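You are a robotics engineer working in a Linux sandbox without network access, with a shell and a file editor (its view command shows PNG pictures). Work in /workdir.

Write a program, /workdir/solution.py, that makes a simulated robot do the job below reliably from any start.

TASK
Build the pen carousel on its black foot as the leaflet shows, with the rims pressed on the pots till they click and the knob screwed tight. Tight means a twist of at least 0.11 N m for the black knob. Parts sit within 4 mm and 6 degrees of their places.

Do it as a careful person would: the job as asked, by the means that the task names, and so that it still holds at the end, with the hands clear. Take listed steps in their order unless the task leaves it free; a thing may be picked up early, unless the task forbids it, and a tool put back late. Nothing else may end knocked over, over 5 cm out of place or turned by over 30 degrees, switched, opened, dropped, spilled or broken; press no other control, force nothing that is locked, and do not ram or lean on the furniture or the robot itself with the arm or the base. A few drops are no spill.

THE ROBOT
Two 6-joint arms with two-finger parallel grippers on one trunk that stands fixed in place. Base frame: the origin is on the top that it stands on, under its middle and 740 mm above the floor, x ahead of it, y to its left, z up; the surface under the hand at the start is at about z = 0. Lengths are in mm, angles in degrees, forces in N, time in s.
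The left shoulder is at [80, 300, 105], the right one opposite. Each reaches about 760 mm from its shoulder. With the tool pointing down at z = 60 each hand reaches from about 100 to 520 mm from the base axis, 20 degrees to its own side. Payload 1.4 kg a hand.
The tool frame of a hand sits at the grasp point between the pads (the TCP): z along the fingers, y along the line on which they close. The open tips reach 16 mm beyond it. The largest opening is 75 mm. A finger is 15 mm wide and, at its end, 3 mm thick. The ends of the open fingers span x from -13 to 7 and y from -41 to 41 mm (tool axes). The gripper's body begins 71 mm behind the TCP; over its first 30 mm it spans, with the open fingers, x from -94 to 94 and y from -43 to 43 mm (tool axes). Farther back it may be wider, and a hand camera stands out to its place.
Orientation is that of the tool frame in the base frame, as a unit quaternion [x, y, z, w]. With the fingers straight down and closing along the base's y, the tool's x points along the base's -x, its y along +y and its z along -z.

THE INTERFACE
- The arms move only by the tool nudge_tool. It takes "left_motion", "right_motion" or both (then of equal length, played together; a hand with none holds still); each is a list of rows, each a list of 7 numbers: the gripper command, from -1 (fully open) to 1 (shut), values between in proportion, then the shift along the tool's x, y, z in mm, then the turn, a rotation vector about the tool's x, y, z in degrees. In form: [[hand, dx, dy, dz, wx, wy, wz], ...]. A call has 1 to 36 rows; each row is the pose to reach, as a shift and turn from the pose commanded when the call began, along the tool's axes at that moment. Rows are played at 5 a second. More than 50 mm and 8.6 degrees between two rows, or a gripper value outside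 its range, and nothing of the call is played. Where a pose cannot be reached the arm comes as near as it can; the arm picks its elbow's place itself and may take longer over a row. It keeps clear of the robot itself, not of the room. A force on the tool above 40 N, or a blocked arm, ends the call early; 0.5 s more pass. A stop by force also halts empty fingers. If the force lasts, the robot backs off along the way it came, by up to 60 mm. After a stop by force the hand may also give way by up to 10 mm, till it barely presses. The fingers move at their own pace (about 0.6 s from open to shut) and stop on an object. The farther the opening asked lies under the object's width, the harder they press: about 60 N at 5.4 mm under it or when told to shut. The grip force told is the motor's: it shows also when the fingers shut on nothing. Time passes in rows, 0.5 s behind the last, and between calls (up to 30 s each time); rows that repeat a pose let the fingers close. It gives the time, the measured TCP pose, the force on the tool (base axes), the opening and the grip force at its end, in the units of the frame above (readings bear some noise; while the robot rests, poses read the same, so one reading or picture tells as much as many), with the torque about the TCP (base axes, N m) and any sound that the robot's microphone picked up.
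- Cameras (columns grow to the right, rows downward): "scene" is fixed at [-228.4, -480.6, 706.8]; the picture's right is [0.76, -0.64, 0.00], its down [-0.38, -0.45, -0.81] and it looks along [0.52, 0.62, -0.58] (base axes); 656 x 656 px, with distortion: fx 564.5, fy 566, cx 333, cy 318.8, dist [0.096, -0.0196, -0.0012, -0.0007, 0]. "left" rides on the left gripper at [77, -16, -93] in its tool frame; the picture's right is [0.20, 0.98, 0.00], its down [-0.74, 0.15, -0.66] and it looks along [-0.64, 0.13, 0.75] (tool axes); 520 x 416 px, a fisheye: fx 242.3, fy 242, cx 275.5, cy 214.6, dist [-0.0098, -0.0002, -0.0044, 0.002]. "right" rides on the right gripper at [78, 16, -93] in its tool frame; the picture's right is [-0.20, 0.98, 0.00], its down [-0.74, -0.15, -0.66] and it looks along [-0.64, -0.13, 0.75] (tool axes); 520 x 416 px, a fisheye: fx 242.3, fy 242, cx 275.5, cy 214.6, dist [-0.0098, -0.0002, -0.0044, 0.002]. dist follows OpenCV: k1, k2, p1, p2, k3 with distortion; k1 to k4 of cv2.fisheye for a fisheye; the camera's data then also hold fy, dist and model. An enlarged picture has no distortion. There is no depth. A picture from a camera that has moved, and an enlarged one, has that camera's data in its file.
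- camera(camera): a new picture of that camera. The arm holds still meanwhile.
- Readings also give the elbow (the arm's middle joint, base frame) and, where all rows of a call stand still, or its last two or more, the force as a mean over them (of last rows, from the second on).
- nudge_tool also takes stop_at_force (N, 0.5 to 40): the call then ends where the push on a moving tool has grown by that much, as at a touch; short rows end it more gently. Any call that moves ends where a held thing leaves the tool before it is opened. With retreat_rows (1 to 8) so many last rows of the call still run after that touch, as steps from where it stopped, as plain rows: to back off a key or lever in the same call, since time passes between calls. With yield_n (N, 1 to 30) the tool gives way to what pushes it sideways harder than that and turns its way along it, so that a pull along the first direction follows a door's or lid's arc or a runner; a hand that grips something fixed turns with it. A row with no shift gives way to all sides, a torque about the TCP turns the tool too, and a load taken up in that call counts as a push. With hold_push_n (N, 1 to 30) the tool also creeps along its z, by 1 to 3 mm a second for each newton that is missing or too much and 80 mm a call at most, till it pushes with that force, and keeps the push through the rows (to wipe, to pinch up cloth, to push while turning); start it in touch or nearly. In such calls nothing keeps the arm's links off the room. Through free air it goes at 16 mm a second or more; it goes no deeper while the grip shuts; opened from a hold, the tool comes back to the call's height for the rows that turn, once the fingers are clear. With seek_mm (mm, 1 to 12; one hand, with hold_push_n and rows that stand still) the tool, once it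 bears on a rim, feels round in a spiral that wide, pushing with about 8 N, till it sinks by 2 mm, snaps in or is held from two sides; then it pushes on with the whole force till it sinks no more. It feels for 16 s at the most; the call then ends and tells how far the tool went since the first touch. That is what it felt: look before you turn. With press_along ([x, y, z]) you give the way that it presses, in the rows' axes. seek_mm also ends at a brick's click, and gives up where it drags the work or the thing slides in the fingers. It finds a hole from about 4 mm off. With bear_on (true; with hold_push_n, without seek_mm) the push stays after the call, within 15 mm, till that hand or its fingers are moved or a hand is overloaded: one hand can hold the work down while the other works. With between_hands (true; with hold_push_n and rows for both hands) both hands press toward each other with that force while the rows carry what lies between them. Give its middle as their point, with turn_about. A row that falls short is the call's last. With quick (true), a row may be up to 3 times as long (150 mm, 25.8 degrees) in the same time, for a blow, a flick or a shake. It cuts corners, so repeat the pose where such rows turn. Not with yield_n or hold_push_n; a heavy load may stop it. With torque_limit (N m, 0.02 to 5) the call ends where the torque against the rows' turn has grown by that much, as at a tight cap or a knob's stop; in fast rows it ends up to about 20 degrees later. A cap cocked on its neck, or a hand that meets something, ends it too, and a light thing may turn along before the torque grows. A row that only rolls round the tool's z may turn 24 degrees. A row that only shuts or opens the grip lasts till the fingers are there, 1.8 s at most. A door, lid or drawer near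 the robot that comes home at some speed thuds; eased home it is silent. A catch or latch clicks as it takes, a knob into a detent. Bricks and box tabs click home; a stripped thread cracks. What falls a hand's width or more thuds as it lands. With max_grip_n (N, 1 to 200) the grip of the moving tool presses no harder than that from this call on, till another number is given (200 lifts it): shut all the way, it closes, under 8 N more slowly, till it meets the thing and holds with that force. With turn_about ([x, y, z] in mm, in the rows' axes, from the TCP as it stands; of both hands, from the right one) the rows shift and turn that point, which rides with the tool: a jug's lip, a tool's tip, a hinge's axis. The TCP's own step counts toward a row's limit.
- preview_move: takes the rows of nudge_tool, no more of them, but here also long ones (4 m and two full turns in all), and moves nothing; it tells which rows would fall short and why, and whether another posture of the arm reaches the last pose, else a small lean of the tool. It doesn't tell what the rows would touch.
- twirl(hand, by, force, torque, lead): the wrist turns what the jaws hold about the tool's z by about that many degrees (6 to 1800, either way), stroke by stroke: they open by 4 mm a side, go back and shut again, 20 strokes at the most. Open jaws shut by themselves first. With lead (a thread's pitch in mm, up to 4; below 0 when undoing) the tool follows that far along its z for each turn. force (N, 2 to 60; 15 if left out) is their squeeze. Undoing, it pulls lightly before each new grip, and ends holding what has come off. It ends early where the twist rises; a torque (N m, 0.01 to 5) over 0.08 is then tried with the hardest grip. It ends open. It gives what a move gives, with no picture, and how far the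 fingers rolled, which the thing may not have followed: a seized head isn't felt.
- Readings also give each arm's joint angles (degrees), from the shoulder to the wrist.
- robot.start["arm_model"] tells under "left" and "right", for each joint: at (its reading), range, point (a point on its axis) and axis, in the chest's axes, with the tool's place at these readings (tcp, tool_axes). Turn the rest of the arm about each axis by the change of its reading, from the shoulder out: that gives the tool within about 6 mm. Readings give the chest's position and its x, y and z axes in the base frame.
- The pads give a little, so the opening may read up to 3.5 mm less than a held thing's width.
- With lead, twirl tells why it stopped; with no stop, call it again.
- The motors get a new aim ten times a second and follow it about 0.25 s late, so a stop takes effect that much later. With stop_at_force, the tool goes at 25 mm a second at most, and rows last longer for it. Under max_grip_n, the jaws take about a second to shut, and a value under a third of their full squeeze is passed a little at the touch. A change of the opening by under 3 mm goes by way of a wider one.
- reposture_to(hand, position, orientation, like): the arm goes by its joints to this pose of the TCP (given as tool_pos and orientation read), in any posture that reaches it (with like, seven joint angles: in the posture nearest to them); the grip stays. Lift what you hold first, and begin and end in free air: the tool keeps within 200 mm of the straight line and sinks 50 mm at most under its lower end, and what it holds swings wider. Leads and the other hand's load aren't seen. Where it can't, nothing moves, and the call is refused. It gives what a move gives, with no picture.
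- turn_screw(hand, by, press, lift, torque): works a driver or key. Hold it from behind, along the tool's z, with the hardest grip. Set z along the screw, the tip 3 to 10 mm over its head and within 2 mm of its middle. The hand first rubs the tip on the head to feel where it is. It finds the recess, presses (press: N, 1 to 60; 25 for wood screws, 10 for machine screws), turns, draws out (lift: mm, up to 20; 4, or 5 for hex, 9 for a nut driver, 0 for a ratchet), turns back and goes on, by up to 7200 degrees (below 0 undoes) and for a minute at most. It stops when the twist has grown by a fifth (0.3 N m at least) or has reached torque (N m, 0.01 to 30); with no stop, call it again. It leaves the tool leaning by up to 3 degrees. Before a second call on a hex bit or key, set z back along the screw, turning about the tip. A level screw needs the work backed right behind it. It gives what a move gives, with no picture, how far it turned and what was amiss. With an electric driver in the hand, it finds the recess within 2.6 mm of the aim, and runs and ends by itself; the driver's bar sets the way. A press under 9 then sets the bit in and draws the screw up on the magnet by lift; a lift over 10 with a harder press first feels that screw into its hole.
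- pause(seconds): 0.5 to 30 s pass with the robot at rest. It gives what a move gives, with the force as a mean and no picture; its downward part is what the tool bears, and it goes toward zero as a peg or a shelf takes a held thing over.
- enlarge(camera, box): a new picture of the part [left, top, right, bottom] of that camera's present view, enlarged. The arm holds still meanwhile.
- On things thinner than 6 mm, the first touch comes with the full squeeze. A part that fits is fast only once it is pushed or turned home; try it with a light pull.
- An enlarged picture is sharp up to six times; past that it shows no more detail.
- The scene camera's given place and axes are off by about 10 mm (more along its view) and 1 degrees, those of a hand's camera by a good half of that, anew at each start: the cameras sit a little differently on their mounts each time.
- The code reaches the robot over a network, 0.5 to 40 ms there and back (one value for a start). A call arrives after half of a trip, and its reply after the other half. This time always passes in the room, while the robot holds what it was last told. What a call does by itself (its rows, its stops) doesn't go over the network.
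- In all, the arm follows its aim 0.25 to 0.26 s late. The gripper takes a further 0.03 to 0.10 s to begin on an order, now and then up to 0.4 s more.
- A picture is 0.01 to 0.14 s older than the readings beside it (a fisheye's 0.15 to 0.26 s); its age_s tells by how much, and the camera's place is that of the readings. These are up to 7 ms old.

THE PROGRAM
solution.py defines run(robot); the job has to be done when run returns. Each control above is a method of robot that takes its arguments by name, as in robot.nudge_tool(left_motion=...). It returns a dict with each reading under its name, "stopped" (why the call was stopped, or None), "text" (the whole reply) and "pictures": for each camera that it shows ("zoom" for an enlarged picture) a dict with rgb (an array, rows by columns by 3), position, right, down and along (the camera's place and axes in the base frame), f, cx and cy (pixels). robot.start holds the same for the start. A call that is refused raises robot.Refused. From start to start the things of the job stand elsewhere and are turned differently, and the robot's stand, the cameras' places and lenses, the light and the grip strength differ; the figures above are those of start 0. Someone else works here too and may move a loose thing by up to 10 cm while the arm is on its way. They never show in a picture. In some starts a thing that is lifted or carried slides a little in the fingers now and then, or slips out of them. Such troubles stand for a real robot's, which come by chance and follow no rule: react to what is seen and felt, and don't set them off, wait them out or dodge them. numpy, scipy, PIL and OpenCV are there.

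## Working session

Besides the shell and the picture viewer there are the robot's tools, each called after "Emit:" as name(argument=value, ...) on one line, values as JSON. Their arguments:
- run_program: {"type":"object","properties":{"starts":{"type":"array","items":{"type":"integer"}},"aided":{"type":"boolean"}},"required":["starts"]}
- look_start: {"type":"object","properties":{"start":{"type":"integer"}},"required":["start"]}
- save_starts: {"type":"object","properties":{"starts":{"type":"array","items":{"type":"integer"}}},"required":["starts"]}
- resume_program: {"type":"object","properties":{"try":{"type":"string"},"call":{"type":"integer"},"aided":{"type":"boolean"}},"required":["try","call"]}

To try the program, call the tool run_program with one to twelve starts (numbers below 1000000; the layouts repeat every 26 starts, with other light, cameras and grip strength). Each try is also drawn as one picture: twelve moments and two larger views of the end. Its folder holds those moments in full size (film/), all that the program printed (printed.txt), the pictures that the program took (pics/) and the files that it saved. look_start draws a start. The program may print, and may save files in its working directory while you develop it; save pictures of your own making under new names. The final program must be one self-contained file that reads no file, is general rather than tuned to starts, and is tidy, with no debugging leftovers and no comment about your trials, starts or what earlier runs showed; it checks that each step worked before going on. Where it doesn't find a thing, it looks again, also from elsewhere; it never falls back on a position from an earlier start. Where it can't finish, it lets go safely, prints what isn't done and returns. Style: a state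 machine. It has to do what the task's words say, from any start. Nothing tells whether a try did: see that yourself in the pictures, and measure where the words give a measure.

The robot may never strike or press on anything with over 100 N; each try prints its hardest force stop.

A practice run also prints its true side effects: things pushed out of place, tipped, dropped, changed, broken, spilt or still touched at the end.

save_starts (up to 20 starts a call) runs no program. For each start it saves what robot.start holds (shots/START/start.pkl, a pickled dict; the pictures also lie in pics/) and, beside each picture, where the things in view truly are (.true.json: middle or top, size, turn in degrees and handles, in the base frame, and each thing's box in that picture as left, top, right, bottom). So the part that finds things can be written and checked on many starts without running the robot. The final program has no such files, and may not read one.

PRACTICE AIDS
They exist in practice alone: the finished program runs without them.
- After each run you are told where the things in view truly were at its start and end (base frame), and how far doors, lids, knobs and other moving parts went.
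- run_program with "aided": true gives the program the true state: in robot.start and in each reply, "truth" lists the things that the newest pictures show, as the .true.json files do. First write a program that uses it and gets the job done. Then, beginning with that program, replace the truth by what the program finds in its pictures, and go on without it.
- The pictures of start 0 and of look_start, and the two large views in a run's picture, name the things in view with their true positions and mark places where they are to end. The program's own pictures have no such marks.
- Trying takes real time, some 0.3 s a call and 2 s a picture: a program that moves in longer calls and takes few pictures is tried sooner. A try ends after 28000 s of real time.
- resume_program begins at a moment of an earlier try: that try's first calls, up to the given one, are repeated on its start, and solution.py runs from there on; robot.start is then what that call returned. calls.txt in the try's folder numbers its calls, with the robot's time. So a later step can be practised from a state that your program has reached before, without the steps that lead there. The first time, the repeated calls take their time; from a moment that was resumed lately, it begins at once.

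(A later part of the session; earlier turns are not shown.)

```bash
cd /workdir && ls -la . src dev runs shots && cat src/10_geometry.py src/20_shapes.py
```

```text
.:
total 40
drwxr-xr-x  8 agent agent 4096 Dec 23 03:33 .
drwxr-xr-x 22 root  root  4096 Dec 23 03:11 ..
drwxr-xr-x  2 agent agent 4096 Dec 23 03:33 dev
drwxr-xr-x  2 agent agent 4096 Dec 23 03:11 pics
drwxr-xr-x  8 agent agent 4096 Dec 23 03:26 runs
drwxr-xr-x 15 agent agent 4096 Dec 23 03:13 shots
-rw-r--r--  1 agent agent 4596 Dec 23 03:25 solution.py
drwxr-xr-x  2 agent agent 4096 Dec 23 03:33 src
drwxr-xr-x  3 agent agent 4096 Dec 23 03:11 start0

dev:
total 212
drwxr-xr-x 2 agent agent  4096 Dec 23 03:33 .
drwxr-xr-x 8 agent agent  4096 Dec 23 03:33 ..
-rw-r--r-- 1 agent agent   863 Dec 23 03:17 cam.py
-rw-r--r-- 1 agent agent  2335 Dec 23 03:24 errfit.py
-rw-r--r-- 1 agent agent  3214 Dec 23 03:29 fingerfit.py
-rw-r--r-- 1 agent agent  1849 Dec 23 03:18 geo1.py
-rw-r--r-- 1 agent agent  1557 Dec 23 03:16 kin.py
-rw-r--r-- 1 agent agent   673 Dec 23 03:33 lib.py
-rw-r--r-- 1 agent agent 79168 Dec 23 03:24 loc32.pkl
-rw-r--r-- 1 agent agent 79168 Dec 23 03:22 loc6.pkl
-rw-r--r-- 1 agent agent   799 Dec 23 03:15 mont.py
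-rw-r--r-- 1 agent agent  1136 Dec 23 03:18 rows0.py
-rw-r--r-- 1 agent agent  3707 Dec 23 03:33 trace.py
-rw-r--r-- 1 agent agent  6643 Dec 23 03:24 vis0.py

runs:
total 32
drwxr-xr-x 8 agent agent 4096 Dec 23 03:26 .
drwxr-xr-x 8 agent agent 4096 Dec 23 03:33 ..
drwxr-xr-x 4 agent agent 4096 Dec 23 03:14 002_start0
drwxr-xr-x 4 agent agent 4096 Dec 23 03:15 003_start0
drwxr-xr-x 4 agent agent 4096 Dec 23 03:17 004_start6
drwxr-xr-x 4 agent agent 4096 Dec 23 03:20 005_start32
drwxr-xr-x 4 agent agent 4096 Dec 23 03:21 005_start6
drwxr-xr-x 4 agent agent 4096 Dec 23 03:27 006_start6

shots:
total 60
drwxr-xr-x 15 agent agent 4096 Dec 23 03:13 .
drwxr-xr-x  8 agent agent 4096 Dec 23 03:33 ..
drwxr-xr-x  3 agent agent 4096 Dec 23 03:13 0
drwxr-xr-x  3 agent agent 4096 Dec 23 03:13 1
drwxr-xr-x  3 agent agent 4096 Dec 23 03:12 10
drwxr-xr-x  3 agent agent 4096 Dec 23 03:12 11
drwxr-xr-x  3 agent agent 4096 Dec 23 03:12 12
drwxr-xr-x  3 agent agent 4096 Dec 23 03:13 2
drwxr-xr-x  3 agent agent 4096 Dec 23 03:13 3
drwxr-xr-x  3 agent agent 4096 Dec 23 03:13 4
drwxr-xr-x  3 agent agent 4096 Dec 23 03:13 5
drwxr-xr-x  3 agent agent 4096 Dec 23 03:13 6
drwxr-xr-x  3 agent agent 4096 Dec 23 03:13 7
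drwxr-xr-x  3 agent agent 4096 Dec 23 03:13 8
drwxr-xr-x  3 agent agent 4096 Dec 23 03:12 9

src:
total 68
drwxr-xr-x 2 agent agent  4096 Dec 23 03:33 .
drwxr-xr-x 8 agent agent  4096 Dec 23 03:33 ..
-rw-r--r-- 1 agent agent  4922 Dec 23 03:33 10_geometry.py
-rw-r--r-- 1 agent agent  7741 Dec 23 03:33 20_shapes.py
-rw-r--r-- 1 agent agent  6596 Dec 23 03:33 30_robot_model.py
-rw-r--r-- 1 agent agent 12226 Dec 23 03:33 40_vision.py
-rw-r--r-- 1 agent agent 11345 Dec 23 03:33 50_world.py
-rw-r--r-- 1 agent agent 12097 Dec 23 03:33 60_arm.py
"""Builds the pen carousel on its foot, in the order of the leaflet.

Every part is a solid of revolution. Its outline is fitted to the pictures, and one Kalman filter
turns these fits into the poses of the parts and the errors of the arms and cameras. A state
machine (Builder) fetches each part, lines it up by eye, sets it in place and checks the result.
Lengths are in mm and angles in degrees; poses are 4 x 4 matrices.
"""
import enum
import itertools
import math
from dataclasses import dataclass

import cv2
import numpy as np
from scipy.sparse.csgraph import dijkstra
from scipy.spatial import ConvexHull
from scipy.spatial.transform import Rotation

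# ---------------------------------------------------------------------------------------------
# Poses
# ---------------------------------------------------------------------------------------------

RAD = math.pi / 180
UP = np.array([0.0, 0.0, 1.0])
norm = np.linalg.norm


def rot_x(angle):
    c, s = math.cos(angle * RAD), math.sin(angle * RAD)
    return np.array([[1, 0, 0], [0, c, -s], [0, s, c]])


def rot_y(angle):
    c, s = math.cos(angle * RAD), math.sin(angle * RAD)
    return np.array([[c, 0, s], [0, 1, 0], [-s, 0, c]])


def rot_z(angle):
    c, s = math.cos(angle * RAD), math.sin(angle * RAD)
    return np.array([[c, -s, 0], [s, c, 0], [0, 0, 1]])


def make_pose(position=(0, 0, 0), rotation=None):
    pose = np.eye(4)
    pose[:3, 3] = position
    if rotation is not None:
        pose[:3, :3] = rotation
    return pose


def inverse(pose):
    return make_pose(-pose[:3, :3].T @ pose[:3, 3], pose[:3, :3].T)


def transform(pose, points):
    return np.asarray(points, float) @ pose[:3, :3].T + pose[:3, 3]


def shifted(pose, shift):
    return make_pose(pose[:3, 3] + shift, pose[:3, :3])


def twist_pose(twist):
    """The pose of a twist: a shift and a rotation vector."""
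    return make_pose(twist[:3], Rotation.from_rotvec(twist[3:], degrees=True).as_matrix())


def pose_twist(pose):
    return np.r_[pose[:3, 3], Rotation.from_matrix(pose[:3, :3]).as_rotvec(degrees=True)]


def wrap(angle, period=360):
    return (angle + period / 2) % period - period / 2


def heading(vector):
    return math.atan2(vector[1], vector[0]) / RAD


def lean(pose):
    """The angle between a pose's z axis and the vertical."""
    return math.acos(min(1.0, max(-1.0, pose[2, 2]))) / RAD


def unit(vectors):
    return vectors / (norm(vectors, axis=-1, keepdims=True) + 1e-12)


# ---------------------------------------------------------------------------------------------
# The Kalman filter
# ---------------------------------------------------------------------------------------------

class Frame:
    """A pose, and how it moves (as a twist in its own axes) with the filter's unknowns."""

    def __init__(self, pose, slope=None):
        self.pose = pose
        self.slope = np.zeros((6, Belief.SIZE)) if slope is None else slope

    @staticmethod
    def _carry(slope, pose):
        back, (x, y, z) = pose[:3, :3].T, pose[:3, 3] * RAD
        lever = np.array([[0, z, -y], [-z, 0, x], [y, -x, 0]])
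        return np.vstack([back @ (slope[:3] + lever @ slope[3:]), back @ slope[3:]])

    def __matmul__(self, other):
        return Frame(self.pose @ other.pose, self._carry(self.slope, other.pose) + other.slope)

    def inverse(self):
        back = inverse(self.pose)
        return Frame(back, -self._carry(self.slope, back))


class Belief:
    """Mean and covariance of all unknowns, handed out in slots of six."""

    SIZE = 174

    def __init__(self):
        self.mean = np.zeros(self.SIZE)
        self.cov = np.zeros((self.SIZE, self.SIZE))
        self.used = 0

    def slot(self, sigma=0.0, mean=0.0):
        slot = slice(self.used, self.used + 6)
        self.used += 6
        self.reset(slot, sigma)
        self.mean[slot] = mean
        return slot

    def reset(self, slot, sigma, keep=0.0):
        """Forgets a slot, all but the share `keep`."""
        self.mean[slot] *= keep
        self.cov[slot] *= keep
        self.cov[:, slot] *= keep
        self.loosen(slot, np.multiply(sigma, math.sqrt(1 - keep ** 2)))

    def loosen(self, slot, sigma):
        self.cov[slot, slot] += np.eye(6) * np.square(sigma)

    def frame(self, slot):
        frame = Frame(twist_pose(self.mean[slot]))
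        frame.slope[:, slot] = np.eye(6)
        frame.slope[:3, slot.start:slot.start + 3] = frame.pose[:3, :3].T
        return frame

    def spread(self, frame):
        return frame.slope @ self.cov @ frame.slope.T

    def update(self, frame, information, pull):
        """Takes in a measurement of a frame's twist, given in information form."""
        cross = self.cov @ frame.slope.T
        gain = cross @ np.linalg.inv(np.eye(6) + information @ frame.slope @ cross)
        self.mean += gain @ pull
        self.cov -= gain @ information @ cross.T
        self.cov = (self.cov + self.cov.T) / 2


# ---------------------------------------------------------------------------------------------
# The shapes of the parts
# ---------------------------------------------------------------------------------------------

class Solid:
    """A solid of revolution about a vertical axis through `at`.

    profile: its section as (radius, height) corners; circles: the sharp edges (radius, height);
    walls: the faces that show as straight outlines (radius, height, radius, height).
    """

    CELLS = 4

    def __init__(self, profile, circles, walls=(), at=(0, 0), coloured=True):
        self.profile = np.array(profile, float)
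        self.circles, self.walls, self.coloured = circles, walls, coloured
        self.at = np.array([*at, 0.0])
        self.radius, self.top = self.profile.max(0)
        middle = int(self.radius * self.CELLS) + 12
        grid = np.zeros((int(self.top * self.CELLS) + 12, 2 * middle), np.uint8)
        for side in (1, -1):
            corners = self.profile * [side * self.CELLS, self.CELLS] + [middle, 4]
            cv2.fillPoly(grid, [np.round(corners * 16).astype(np.int32)], 1, shift=4)
        self.inside = cv2.erode(grid, np.ones((3, 3), np.uint8))[:, middle:] > 0

    def hides(self, points, eye):
        """Which of the points it hides from the eye."""
        start = points - self.at
        length = norm(eye - points, axis=1)
        ray = (eye - points) / length[:, None]
        a = (ray[:, :2] ** 2).sum(1) + 1e-9
        b = (start[:, :2] * ray[:, :2]).sum(1)
        root = np.sqrt(np.maximum(b * b - a * ((start[:, :2] ** 2).sum(1) - self.radius ** 2), 0))
        ends = (np.array([[0], [self.top]]) - start[:, 2]) / (ray[:, 2] + 1e-12)
        enter = np.maximum(np.maximum((-b - root) / a, ends.min(0)), 1.0)
        leave = np.minimum(np.minimum((-b + root) / a, ends.max(0)), length)
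        hidden = leave > enter
        if hidden.any():
            steps = np.linspace(enter[hidden], leave[hidden], 48, axis=1)
            way = (start[hidden, None] + steps[..., None] * ray[hidden, None]) * self.CELLS
            rows = np.round(way[..., 2] + 4).astype(int)
            columns = np.round(np.hypot(way[..., 0], way[..., 1])).astype(int)
            hidden[hidden] = self.inside[rows, columns].any(1)
        return hidden

    def curves(self, eye, spacing):
        """Points and tangents of each circle and of each wall's two outlines."""
        for radius, height in self.circles:
            count = int(np.clip(2 * math.pi * radius / spacing, 10, 100))
            angle = np.linspace(0, 2 * math.pi, count, endpoint=False)
            c, s, zero = np.cos(angle), np.sin(angle), np.zeros(count)
            yield self.at + np.stack([radius * c, radius * s, height + zero], 1), np.stack([-s, c, zero], 1)
        eye = eye - self.at
        distance = math.hypot(eye[0], eye[1]) + 1e-9
        for r0, z0, r1, z1 in self.walls:
            flare = (r1 - r0) / (z1 - z0)
            cosine = (r0 + flare * (eye[2] - z0)) / distance
            count = int(np.clip((z1 - z0) * distance / norm(eye - z1 * UP) / spacing, 1, 50))
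            rise = (z1 - z0) * (np.arange(count if abs(cosine) < 1 else 0) + 0.5)[:, None] / count
            points, tangents = [], []
            for side in (1, -1):
                out = rot_z(heading(eye) + side * math.acos(min(1, max(-1, cosine))) / RAD)[:, 0]
                points.append(self.at + r0 * out + z0 * UP + rise * (UP + flare * out))
                tangents.append(np.ones_like(rise) * (UP + flare * out))
            yield np.vstack(points), np.vstack(tangents)

    def skin(self, spacing):
        """Points spread evenly over its surface."""
        points = []
        for a, b in zip(self.profile, np.roll(self.profile, -1, 0)):
            index = np.arange(round(math.pi * (a[0] + b[0]) * norm(b - a) / spacing ** 2))
            radius, height = (a + (0.15 + 0.7 * (index[:, None] + 0.5) / max(len(index), 1)) * (b - a)).T
            points.append(self.at + np.stack([radius * np.cos(2.4 * index), radius * np.sin(2.4 * index), height], 1))
        return np.vstack(points)


@dataclass
class Outline:
    """Points on a thing's visible edges, in its own axes, with the curve that each belongs to."""

    points: np.ndarray
    tangents: np.ndarray
    outward: np.ndarray
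    curve: np.ndarray

    def only(self, chosen):
        return Outline(self.points[chosen], self.tangents[chosen], self.outward[chosen], self.curve[chosen])


class Kind:
    """A kind of part. It is gripped `grip_height` over its bottom, where it is `width` wide."""

    def __init__(self, name, colour, solids, width=0.0, grip_height=0.0, squeeze=15):
        self.name, self.colour, self.solids = name, colour, solids
        self.width, self.grip_height, self.squeeze = width, grip_height, squeeze
        self.radius = solids[0].radius
        self.height = max(solid.top for solid in solids)
        spacing = math.sqrt(self.radius * (self.radius + solids[0].top)) / 5
        self.skin = np.vstack([solid.skin(spacing) for solid in solids if solid.coloured])

    def hides(self, points, eye):
        return np.any([solid.hides(points, eye) for solid in self.solids], 0)

    def outline(self, eye, spacing):
        curves = [(points, tangents, unit((points - solid.at) * [1, 1, 0]))
                  for solid in self.solids for points, tangents in solid.curves(eye, spacing)]
        number = np.repeat(np.arange(len(curves)), [len(curve[0]) for curve in curves])
        outline = Outline(*(np.vstack(column) for column in zip(*curves)), number)
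        return outline.only(~self.hides(outline.points, eye))


BORE = 5.35
POST_TOP = 168.0
FOOT_TOP = 14.0
DISC_TOP = 5.0
SOCKET_TOP = 17.0
DISH_FLOOR = 3.0
RIM_DEPTH = 8.0
SOCKETS = [rot_z(angle) @ [55.0, 0, 0] for angle in (90, 210, 330)]


def tube(radius, height, base=0.0):
    return Solid([(BORE, 0), (radius, 0), (radius, height), (BORE + 1.2, height), (BORE, height - 1.2)],
                 [(radius - 0.1, height - 0.2), (radius - 0.1, base + 0.2), (BORE, height - 1.2)],
                 [(radius, base, radius, height)])


def socket(at):
    return Solid([(25.5, 0), (29, 0), (29, SOCKET_TOP), (25.5, SOCKET_TOP)],
                 [(29, SOCKET_TOP), (25.5, SOCKET_TOP), (29, DISC_TOP)], [(29, DISC_TOP, 29, SOCKET_TOP)], at[:2])


FOOT = Kind("foot", "black", [
    Solid([(0, 0), (60, 0), (60, FOOT_TOP), (0, FOOT_TOP)], [(60, 0), (59.5, FOOT_TOP)], [(60, 0, 60, 13)]),
    Solid([(0, 0), (5, 0), (5, 157), (3, 159), (3, POST_TOP), (0, POST_TOP)], [],
          [(5, 30, 5, 157), (3, 159, 3, 167)], coloured=False)])
RING = Kind("blue ring", "blue", [tube(17, 12)], 34, 10)
TURNTABLE = Kind("turntable", "wood", [
    Solid([(0, 0), (87, 0), (87, DISC_TOP), (0, DISC_TOP)], [(87, 0), (87, DISC_TOP)]),
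    tube(12, 38, DISC_TOP), *map(socket, SOCKETS)], 24, 28, squeeze=40)
POT = Kind("pot", "beige", [
    Solid([(0, 0), (23.5, 0), (26, 85), (24.4, 85), (22, 2), (0, 2)],
          [(26, 85), (24.4, 85), (23.5, 0)], [(23.5, 0, 26, 85)])], 52, 76)
RIM = Kind("rim", "black", [
    Solid([(26, 0), (29.2, 0), (28, 12), (22.8, 12), (22.8, RIM_DEPTH), (26, RIM_DEPTH)],
          [(28, 12), (22.8, 12), (29.2, 0), (26, 0)], [(29.2, 0, 28, 12)])], 58, 10)
SLEEVE = Kind("sleeve", "silver", [tube(10.5, 62)], 21, 56)
DISH = Kind("dish", "red", [
    Solid([(BORE, 0), (22, 0), (26, 3), (26, 15), (23.5, 15), (23.5, DISH_FLOOR), (BORE, DISH_FLOOR)],
          [(26, 15), (23.5, 15), (26, 3), (BORE, 0)], [(26, 3, 26, 15)])], 52, 11)
COLLAR = Kind("collar", "brass", [tube(9.5, 26)], 19, 21)
KNOB = Kind("knob", "black", [
    Solid([(0, 0), (10, 0), (10, 5), (14, 6), (15, 20), (13, 26), (0, 26)],
          [(13, 26), (14, 6)], [(14, 6, 15, 20)])], 29, 17)
```

```bash
cd /workdir && cat src/30_robot_model.py src/40_vision.py
```

```text
# ---------------------------------------------------------------------------------------------
# The shape of the robot
# ---------------------------------------------------------------------------------------------

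JOINT_LOW = np.array([-148.0, -88, 26, -88, 2, -118])
JOINT_HIGH = np.array([173.0, 118, 175, 88, 178, 118])
UPPER_ARM, FOREARM, FOREARM_KINK, WRIST_LINK = 264.0, 252.24, 13.76, 74.3
WRIST_TO_TCP = np.array([44.0, 0, 166])
PAD = np.array([-1.0, 0, 10])
FULL_OPENING = 75.0


def arm_base(side):
    return np.array([60, 300 * side, 105.1])


def arm_chain(joints, side):
    """The tool's pose, and a point on each joint's axis with that axis, seen from the arm's base."""
    turn = rot_z(-side * joints[0])
    shoulder = 20 * turn[:, 0]
    elbow = shoulder + UPPER_ARM * (turn @ rot_y(joints[1])[:, 2])
    pitch = elbow + FOREARM * (turn @ rot_y(joints[1] + joints[2] - FOREARM_KINK)[:, 2])
    link = turn @ rot_y(joints[1] + joints[2] + joints[3])
    wrist = pitch + WRIST_LINK * link[:, 2]
    tool = link @ rot_x(-side * (joints[4] - 90)) @ rot_z(-side * joints[5])
    points = np.array([np.zeros(3), shoulder, elbow, pitch, wrist, wrist])
    axes = np.array([-side * UP, turn[:, 1], turn[:, 1], turn[:, 1], -side * link[:, 0], -side * tool[:, 2]])
    return make_pose(wrist + tool @ WRIST_TO_TCP, tool), points, axes


def arm_joints(tool, side):
    """The joint angles for a tool pose seen from the arm's base, or None if it is too far."""
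    wrist = tool[:3, 3] - tool[:3, :3] @ WRIST_TO_TCP
    bearing = heading(wrist)
    local = rot_z(-bearing) @ tool[:3, :3]
    pitch = math.atan2(local[0, 2], local[2, 2]) % (2 * math.pi)
    out = math.hypot(wrist[0], wrist[1]) - 20 - WRIST_LINK * math.sin(pitch)
    up = wrist[2] - WRIST_LINK * math.cos(pitch)
    cosine = (out ** 2 + up ** 2 - UPPER_ARM ** 2 - FOREARM ** 2) / (2 * UPPER_ARM * FOREARM)
    if abs(cosine) > 1:
        return None
    bend = math.acos(cosine)
    lift = (math.atan2(out, up) - math.atan2(FOREARM * math.sin(bend), UPPER_ARM + FOREARM * cosine)) / RAD
    elbow = bend / RAD + FOREARM_KINK
    return np.array([-side * bearing, lift, elbow, pitch / RAD - lift - elbow,
                     90 + side * math.asin(min(1.0, max(-1.0, local[1, 2]))) / RAD,
                     -side * math.atan2(local[1, 0], local[1, 1]) / RAD])


def arm_jacobian(joints, side):
    """The tool's twist, in base axes, for one degree of each joint."""
    tool, points, axes = arm_chain(joints, side)
    return np.hstack([np.cross(axes, tool[:3, 3] - points) * RAD, axes]).T


def hand_rotation(azimuth, tilt, roll=0.0):
    """Fingers down, the camera's side toward `azimuth`, then that side lowered by `tilt`."""
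    return rot_z(azimuth) @ rot_y(tilt) @ rot_x(180 + roll)


def hand_pose(pad, azimuth, tilt):
    """The tool's pose that puts the middle of the pads at a point."""
    rotation = hand_rotation(azimuth, tilt)
    return make_pose(pad - rotation @ PAD, rotation)


def box_corners(*spans):
    return np.array(list(itertools.product(*spans)), float)


# A finger is given as (tool x, distance from its pad's face, tool z).
FINGER_CORNERS = np.array([[5.54, 2.77, 16.06], [5.64, 7.55, -11.69], [6.86, 22.27, -49.88], [4.91, 0.1, 15.96],
                           [-5.7, 0.12, 15.97], [-18.46, 0.08, 1.49], [-49.63, 2.15, -33.12]])
FINGER_EDGES = [(0, 1, 14), (1, 2, 24), (3, 0, 3), (3, 4, 6), (4, 5, 10), (5, 6, 14)]
FINGER_HULLS = [ConvexHull(np.vstack(layers)).equations for layers in (
    [box_corners((-6, 5.5), (0, 3), (16,)), box_corners((-31, 5.7), (0, 7.6), (-12,))],
    [box_corners((-31, 5.7), (0, 7.6), (-12,)), box_corners((-68, 7), (2, 23), (-50, -62))])]
PALM_HULL = ConvexHull(box_corners((-98, 9), (-62, 62), (-90, -59))).equations


def finger_outline(opening):
    """The edges of the open fingers that stand out against the background for the hand's camera."""
    points, tangents = [], []
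    for side in (1, -1):
        corners = (FINGER_CORNERS + [0, opening / 2, 0]) * [1, side, 1]
        for a, b, count in FINGER_EDGES:
            points.append(np.linspace(corners[a], corners[b], count + 4)[2:-2])
            tangents.append(np.tile(unit(corners[b] - corners[a]), (count, 1)))
    curve = np.repeat(np.arange(len(points)), [len(edge) for edge in points])
    points = np.vstack(points)
    return Outline(points, np.vstack(tangents), unit(points * [0, 1, 0]), curve)


def hull_hides(planes, points, eye, margin):
    start = points @ planes[:, :3].T + planes[:, 3] - margin
    end = planes[:, :3] @ eye + planes[:, 3] - margin
    crossing = start / (start - end + 1e-12)
    enter = np.where(end < start, crossing, 0).max(1)
    leave = np.where(end > start, crossing, 1).min(1)
    return np.maximum(enter, 0) < np.minimum(leave, 1)


def gripper_hides(points, eye, opening, margin):
    """Which points the gripper hides from the eye, all in the tool's axes."""
    hidden = hull_hides(PALM_HULL, points, eye, margin)
    for side, planes in itertools.product((1, -1), FINGER_HULLS):
        mirror, pad = np.array([1, side, 1]), np.array([0, opening / 2, 0])
        hidden |= hull_hides(planes, points * mirror - pad, eye * mirror - pad, margin)
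    return hidden


def finger_balls():
    balls = []
    for z in (14.5, 9, 3, -4, -12, -21, -31, -42, -54):
        radius = np.interp(z, (-50, -12, 16), (11.5, 3.8, 1.5))
        back = np.interp(z, (-54, -35, 16), (-97, -53, -6))
        count = math.ceil((6 - back) / (5 + radius))
        balls += [(x, radius, z, radius) for x in np.linspace(back + radius, 6 - radius, count)]
    return np.array(balls)


FINGER_BALLS = finger_balls()
PALM_BALLS = np.array([(x, y, -75, 15) for x in np.linspace(-84, -5, 6) for y in np.linspace(-30, 30, 5)]
                      + [(-44, 0, z, 31) for z in (-100, -122, -144, -166)] + [(-80, 0, -98, 22)])


def hand_balls(opening, side):
    """Balls (x, y, z, radius) that cover the fingers, then the palm and camera, in the tool's axes."""
    finger = FINGER_BALLS + [0, opening / 2, 0, 0]
    stalk = np.linspace((-12, 0, -123, 8), (75, -15 * side, -105, 8), 9)
    return np.vstack([finger, finger * [1, -1, 1, 1], PALM_BALLS, stalk, [(85, -17 * side, -102, 18)]])


def link_balls(points, axes, side):
    """Balls that cover the arm from its shoulder to its wrist."""
    centres = np.vstack([np.linspace(points[1], points[2], 8), np.linspace(points[2], points[3], 9)[1:],
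                         (points[3] + points[4]) / 2, points[4] - 58 * side * axes[4]])
    return np.c_[centres, [40] * 7 + [52, 55, 50, 42, 38, 36, 34, 34, 40, 38, 38]]


# ---------------------------------------------------------------------------------------------
# Pictures
# ---------------------------------------------------------------------------------------------

def ramp(value, zero, one):
    return np.clip((value - zero) / (one - zero), 0, 1)


def sample(image, pixels):
    pixels = pixels.astype(np.float32)
    return cv2.remap(image, pixels[..., 0], pixels[..., 1], cv2.INTER_LINEAR)


class Lens:
    """Where points, given in the camera's axes, show in its picture."""

    def __init__(self, picture):
        self.focal = np.array([picture["f"], picture.get("fy", picture["f"])])
        self.centre = np.array([picture["cx"], picture["cy"]])
        self.dist, self.fisheye = picture.get("dist"), picture.get("model") == "fisheye"
        self.size = np.array(picture["rgb"].shape[1::-1])

    def project(self, points):
        x, y, z, k = points[..., 0], points[..., 1], points[..., 2], self.dist
        if self.fisheye:
            radius = np.hypot(x, y) + 1e-9
            angle = np.arctan2(radius, z)
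            t = angle * angle
            scale = angle * (1 + t * (k[0] + t * (k[1] + t * (k[2] + t * k[3])))) / radius
            u, v = x * scale, y * scale
        else:
            u, v = x / np.maximum(z, 1), y / np.maximum(z, 1)
            if self.dist is not None:
                t = np.minimum(u * u + v * v, 1.5)
                scale = 1 + t * (k[0] + t * (k[1] + t * k[4]))
                u, v = (u * scale + 2 * k[2] * u * v + k[3] * (t + 2 * u * u),
                        v * scale + 2 * k[3] * u * v + k[2] * (t + 2 * v * v))
        return np.stack([u, v], -1) * self.focal + self.centre

    def shows(self, points, border=4):
        pixels = self.project(points)
        ahead = points[..., 2] > 0.48 * norm(points, axis=-1)
        return ahead & (pixels > border).all(-1) & (pixels < self.size - 1 - border).all(-1)


def picture_pose(picture):
    left, _, right = np.linalg.svd(np.c_[picture["right"], picture["down"], picture["along"]])
    return make_pose(picture["position"], left @ right)


def colour_cast(picture):
    """The colour that grey has in a wide picture, most of which is grey table and wall."""
    pixels = cv2.blur(picture["rgb"].astype(np.float32), (5, 5))[::3, ::3].reshape(-1, 3)
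    pixels = pixels[pixels.sum(1) >= np.percentile(pixels.sum(1), 45)] + 1
    tints = pixels / pixels.mean(1, keepdims=True)
    cast = np.median(tints, 0)
    for width in (0.04, 0.03, 0.02, 0.02):
        cast = np.average(tints, 0, np.exp(-((tints - cast) ** 2).sum(1) / width ** 2) + 1e-12)
    return cast.astype(np.float32)


@dataclass
class Match:
    """A fitted outline: its twist from the expected pose, what that tells, and how well it fits."""

    twist: np.ndarray
    information: np.ndarray
    pull: np.ndarray
    support: float
    surprise: float
    errors: dict
    colour: float = 1.0
    seen: float = 1.0

    @property
    def quality(self):
        return self.support * min(1.0, self.colour / 0.8)


class View:
    """One picture, with the means to fit an outline to it."""

    def __init__(self, picture, camera):
        self.camera, self.lens = camera, Lens(picture)
        self.image = picture["rgb"].astype(np.float32) / camera.cast
        self.image *= 140 / max(float(np.percentile(self.image[::4, ::4].max(2), 80)), 30.0)
        self.cache = {}
        self.gradient = self._gradient(cv2.GaussianBlur(self.image, (0, 0), 0.7 if self.lens.fisheye else 0.9))
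        self.faint = max(1.5, 2.2 * float(np.percentile(norm(self.gradient[::4, ::4], axis=2), 40)))

    @staticmethod
    def _gradient(image):
        return np.dstack([cv2.Sobel(image, -1, 1, 0), cv2.Sobel(image, -1, 0, 1)]) / 8

    def _shrunk(self, level):
        if level not in self.cache:
            self.cache[level] = (cv2.pyrDown(self._shrunk(level - 1)) if level
                                 else cv2.GaussianBlur(self.image, (0, 0), 0.7))
        return self.cache[level]

    def edge_map(self, level):
        """The direction of the edges, as the cosine and sine of twice its angle; small where there are none."""
        if ("edges", level) not in self.cache:
            gx, gy = np.split(self._gradient(self._shrunk(level)), 2, axis=2)
            xx, yy, xy = (gx * gx).sum(2), (gy * gy).sum(2), (gx * gy).sum(2)
            strongest = cv2.dilate(xx + yy, np.ones((3, 3), np.uint8))
            directions = np.dstack([xx - yy, 2 * xy]) / (strongest + 40)[..., None]
            self.cache["edges", level] = cv2.GaussianBlur(directions, (0, 0), 0.8)
        return self.cache["edges", level]

    def colour_map(self, colour, level=0):
        """How well each pixel agrees with a colour, from 0 to 1."""
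        if (colour, level) not in self.cache:
            red, green, blue = cv2.split(self._shrunk(level))
            light = (red + green + blue) / 3
            warm, yellow = (red - green) / (light + 6), (green - blue) / (light + 6)
            tint = np.hypot(red - green, green - blue) / (light + 25)
            factors = {
                "blue": lambda: ramp(yellow, -0.15, -0.3) * ramp(warm, -0.05, -0.15),
                "red": lambda: ramp(warm - yellow, 0.3, 0.6) * ramp(warm, 0.3, 0.5),
                "brass": lambda: ramp(yellow, 0.4, 0.55) * ramp(warm, 0.1, 0.2),
                "wood": lambda: ramp(warm, 0.14, 0.22) * ramp(yellow, 0.12, 0.2) * ramp(yellow, 0.7, 0.55),
                "beige": lambda: ramp(yellow, 0.05, 0.11) * ramp(yellow, 0.5, 0.38) * ramp(warm, 0.28, 0.19),
                "black": lambda: ramp(light, 75, 50) * ramp(tint, 0.3, 0.18),
                "silver": lambda: ramp(light, 15, 35) * ramp(tint, 0.35, 0.15),
            }
            self.cache[colour, level] = factors[colour]()
        return self.cache[colour, level]

    def _trace(self, pose, outline):
        """The outline's pixels and its normals there."""
        pixels = self.lens.project(transform(pose, outline.points))
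        along = unit(self.lens.project(transform(pose, outline.points + 0.05 * outline.tangents)) - pixels)
        return pixels, along[:, ::-1] * [-1, 1]

    def _flow(self, pose, points):
        """How each point's pixel moves with the twist of the pose: points by 2 by 6."""
        local = transform(pose, points)
        pixels = self.lens.project(local)
        shift = np.stack([(self.lens.project(local + 0.05 * axis) - pixels) / 0.05 for axis in pose[:3, :3].T], 2)
        return np.concatenate([shift, np.cross(points[:, None], shift) * RAD], 2)

    def guesses(self, pose, spread, outline, skin=None, colour=None, count=2):
        """Searches three sigmas round a pose. Gives the best twists with their scores, and the step in pixels."""
        outline = outline.only(np.unique(np.linspace(0, len(outline.points) - 1, 110).astype(int)))
        pixels, normals = self._trace(pose, outline)
        root = np.linalg.cholesky(spread + 1e-8 * np.eye(6))
        _, sizes, modes = np.linalg.svd(self._flow(pose, outline.points).reshape(-1, 6) @ root, full_matrices=False)
        reach = 3.2 * sizes / math.sqrt(len(pixels))
        step = max(1.4, float(np.sqrt(np.linalg.eigvalsh(np.cov(pixels.T))[0])) / 14)
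        while np.prod(2 * np.round(reach / step) + 1) > 5000:
            step *= 1.1
        axes = [np.arange(-round(r / step), round(r / step) + 1) for r in reach]
        nodes = np.stack(np.meshgrid(*axes), -1).reshape(-1, 6)
        sigmas = nodes * step * 3.2 / np.maximum(reach, 1e-9)
        near = norm(np.maximum(abs(nodes) - 0.5, 0) * step / np.maximum(reach, 1e-9), axis=1) < 1.15
        nodes, twists = nodes[near], sigmas[near] @ modes @ root.T
        turns = pose[:3, :3] @ Rotation.from_rotvec(twists[:, 3:], degrees=True).as_matrix()
        places = transform(pose, twists[:, :3])[:, None]
        level = max(0, round(math.log2(step / 1.4)))

        def gather(image, points):
            return sample(image, self.lens.project(points @ turns.transpose(0, 2, 1) + places) / 2 ** level)

        doubled = np.stack([normals[:, 0] ** 2 - normals[:, 1] ** 2, 2 * normals[:, 0] * normals[:, 1]], 1)
        scores = (gather(self.edge_map(level), outline.points) * doubled).sum(2).mean(1)
        if colour:
            scores *= gather(self.colour_map(colour, level), skin[::len(skin) // 40 + 1]).mean(1)
        found = []
        while len(found) < count and scores.max() > 0.08:
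            best = scores.argmax()
            found.append((twists[best], float(scores[best])))
            scores[norm(nodes - nodes[best], axis=1) < 2.9] = 0
        return found, step

    def _edges(self, pixels, normals, reach):
        """The distance along each normal to the likeliest edge, and whether there is one."""
        offsets = np.arange(-math.ceil(reach) - 1, math.ceil(reach) + 2)
        where = pixels[:, None] + offsets[:, None] * normals[:, None]
        if "gradient" not in self.cache:
            self.cache["gradient"] = [np.ascontiguousarray(half) for half in np.split(self.gradient, 2, axis=2)]
        gx, gy = (sample(half, where) for half in self.cache["gradient"])
        nx, ny = normals.T[:, :, None, None]
        across, along = norm(gx * nx + gy * ny, axis=2), norm(gx * ny - gy * nx, axis=2)[:, 1:-1]
        before, here, after = across[:, :-2], across[:, 1:-1], across[:, 2:]
        peak = (here >= before) & (here > after) & (here > self.faint) & (here > 1.6 * along)
        exact = offsets[1:-1] + np.where(peak, 0.5 * (before - after) / np.minimum(before - 2 * here + after, -1e-6), 0)
        merit = peak * np.sqrt(here) * np.exp(-(exact / reach) ** 2)
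        best = np.arange(len(pixels)), merit.argmax(1)
        return exact[best], peak[best]

    def fit(self, pose, spread, outline_at, twist, reach):
        """Pulls an outline onto the picture's edges, starting from a twist.

        Each curve may be a little wider or higher than its model, so that it alone cannot fix the distance.
        """
        prior = np.linalg.inv(spread + 1e-6 * np.eye(6))
        outline = outline_at(pose @ twist_pose(twist))
        if len(outline.points) < 14:
            return None
        pixel = float(np.median(norm(transform(pose, outline.points), axis=1))) / self.lens.focal[0]
        noise = 0.45 + 0.07 / pixel
        curves, member = np.unique(outline.curve, return_inverse=True)
        member = np.eye(len(curves))[member]
        slack = np.r_[[0.08 + 0.2 * pixel] * len(curves), [0.15 + 0.1 * pixel] * len(curves), 0.3, 0.3]
        for width in np.geomspace(max(reach, 3 * noise), 3 * noise, 4):
            now = pose @ twist_pose(twist)
            pixels, normals = self._trace(now, outline)
            gap, found = self._edges(pixels, normals, width)
            slope = (self._flow(now, outline.points) * normals[..., None]).sum(1)
            wider = (slope[:, :3] * outline.outward).sum(1)
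            slope = np.hstack([slope[:, :3] @ twist_pose(twist)[:3, :3].T, slope[:, 3:],
                               member * wider[:, None], member * slope[:, 2:3], normals])
            goal, miss = gap + slope[:, :6] @ twist, gap
            for scale in (1.0, 0.7, 0.5, 0.5):
                weight = found / (1 + (miss / (scale * width)) ** 2) ** 2 / (width / 3) ** 2
                matrix, vector = slope.T @ (slope * weight[:, None]), slope.T @ (weight * goal)
                matrix[6:, 6:] += np.diag(slack ** -2.0)
                others = np.linalg.solve(matrix[6:, 6:], np.c_[matrix[6:, :6], vector[6:]])
                information = matrix[:6, :6] - matrix[:6, 6:] @ others[:, :6]
                pull = vector[:6] - matrix[:6, 6:] @ others[:, 6]
                twist = np.linalg.solve(information + prior, pull)
                extra = others[:, 6] - others[:, :6] @ twist
                miss = goal - slope @ np.r_[twist, extra]
        support = float(np.mean(found & (abs(miss) < 1.7 * noise)))
        errors = {int(c): (extra[i], extra[len(curves) + i], member[:, i].sum(), member[:, i] @ (found & (abs(miss) < 1.7 * noise)), pixel) for i, c in enumerate(curves)}
        strain = float(((extra / slack) ** 2).sum())
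        return Match(twist, information, pull, support * float(ramp(strain, 200, 25)), float(twist @ prior @ twist), errors)
```

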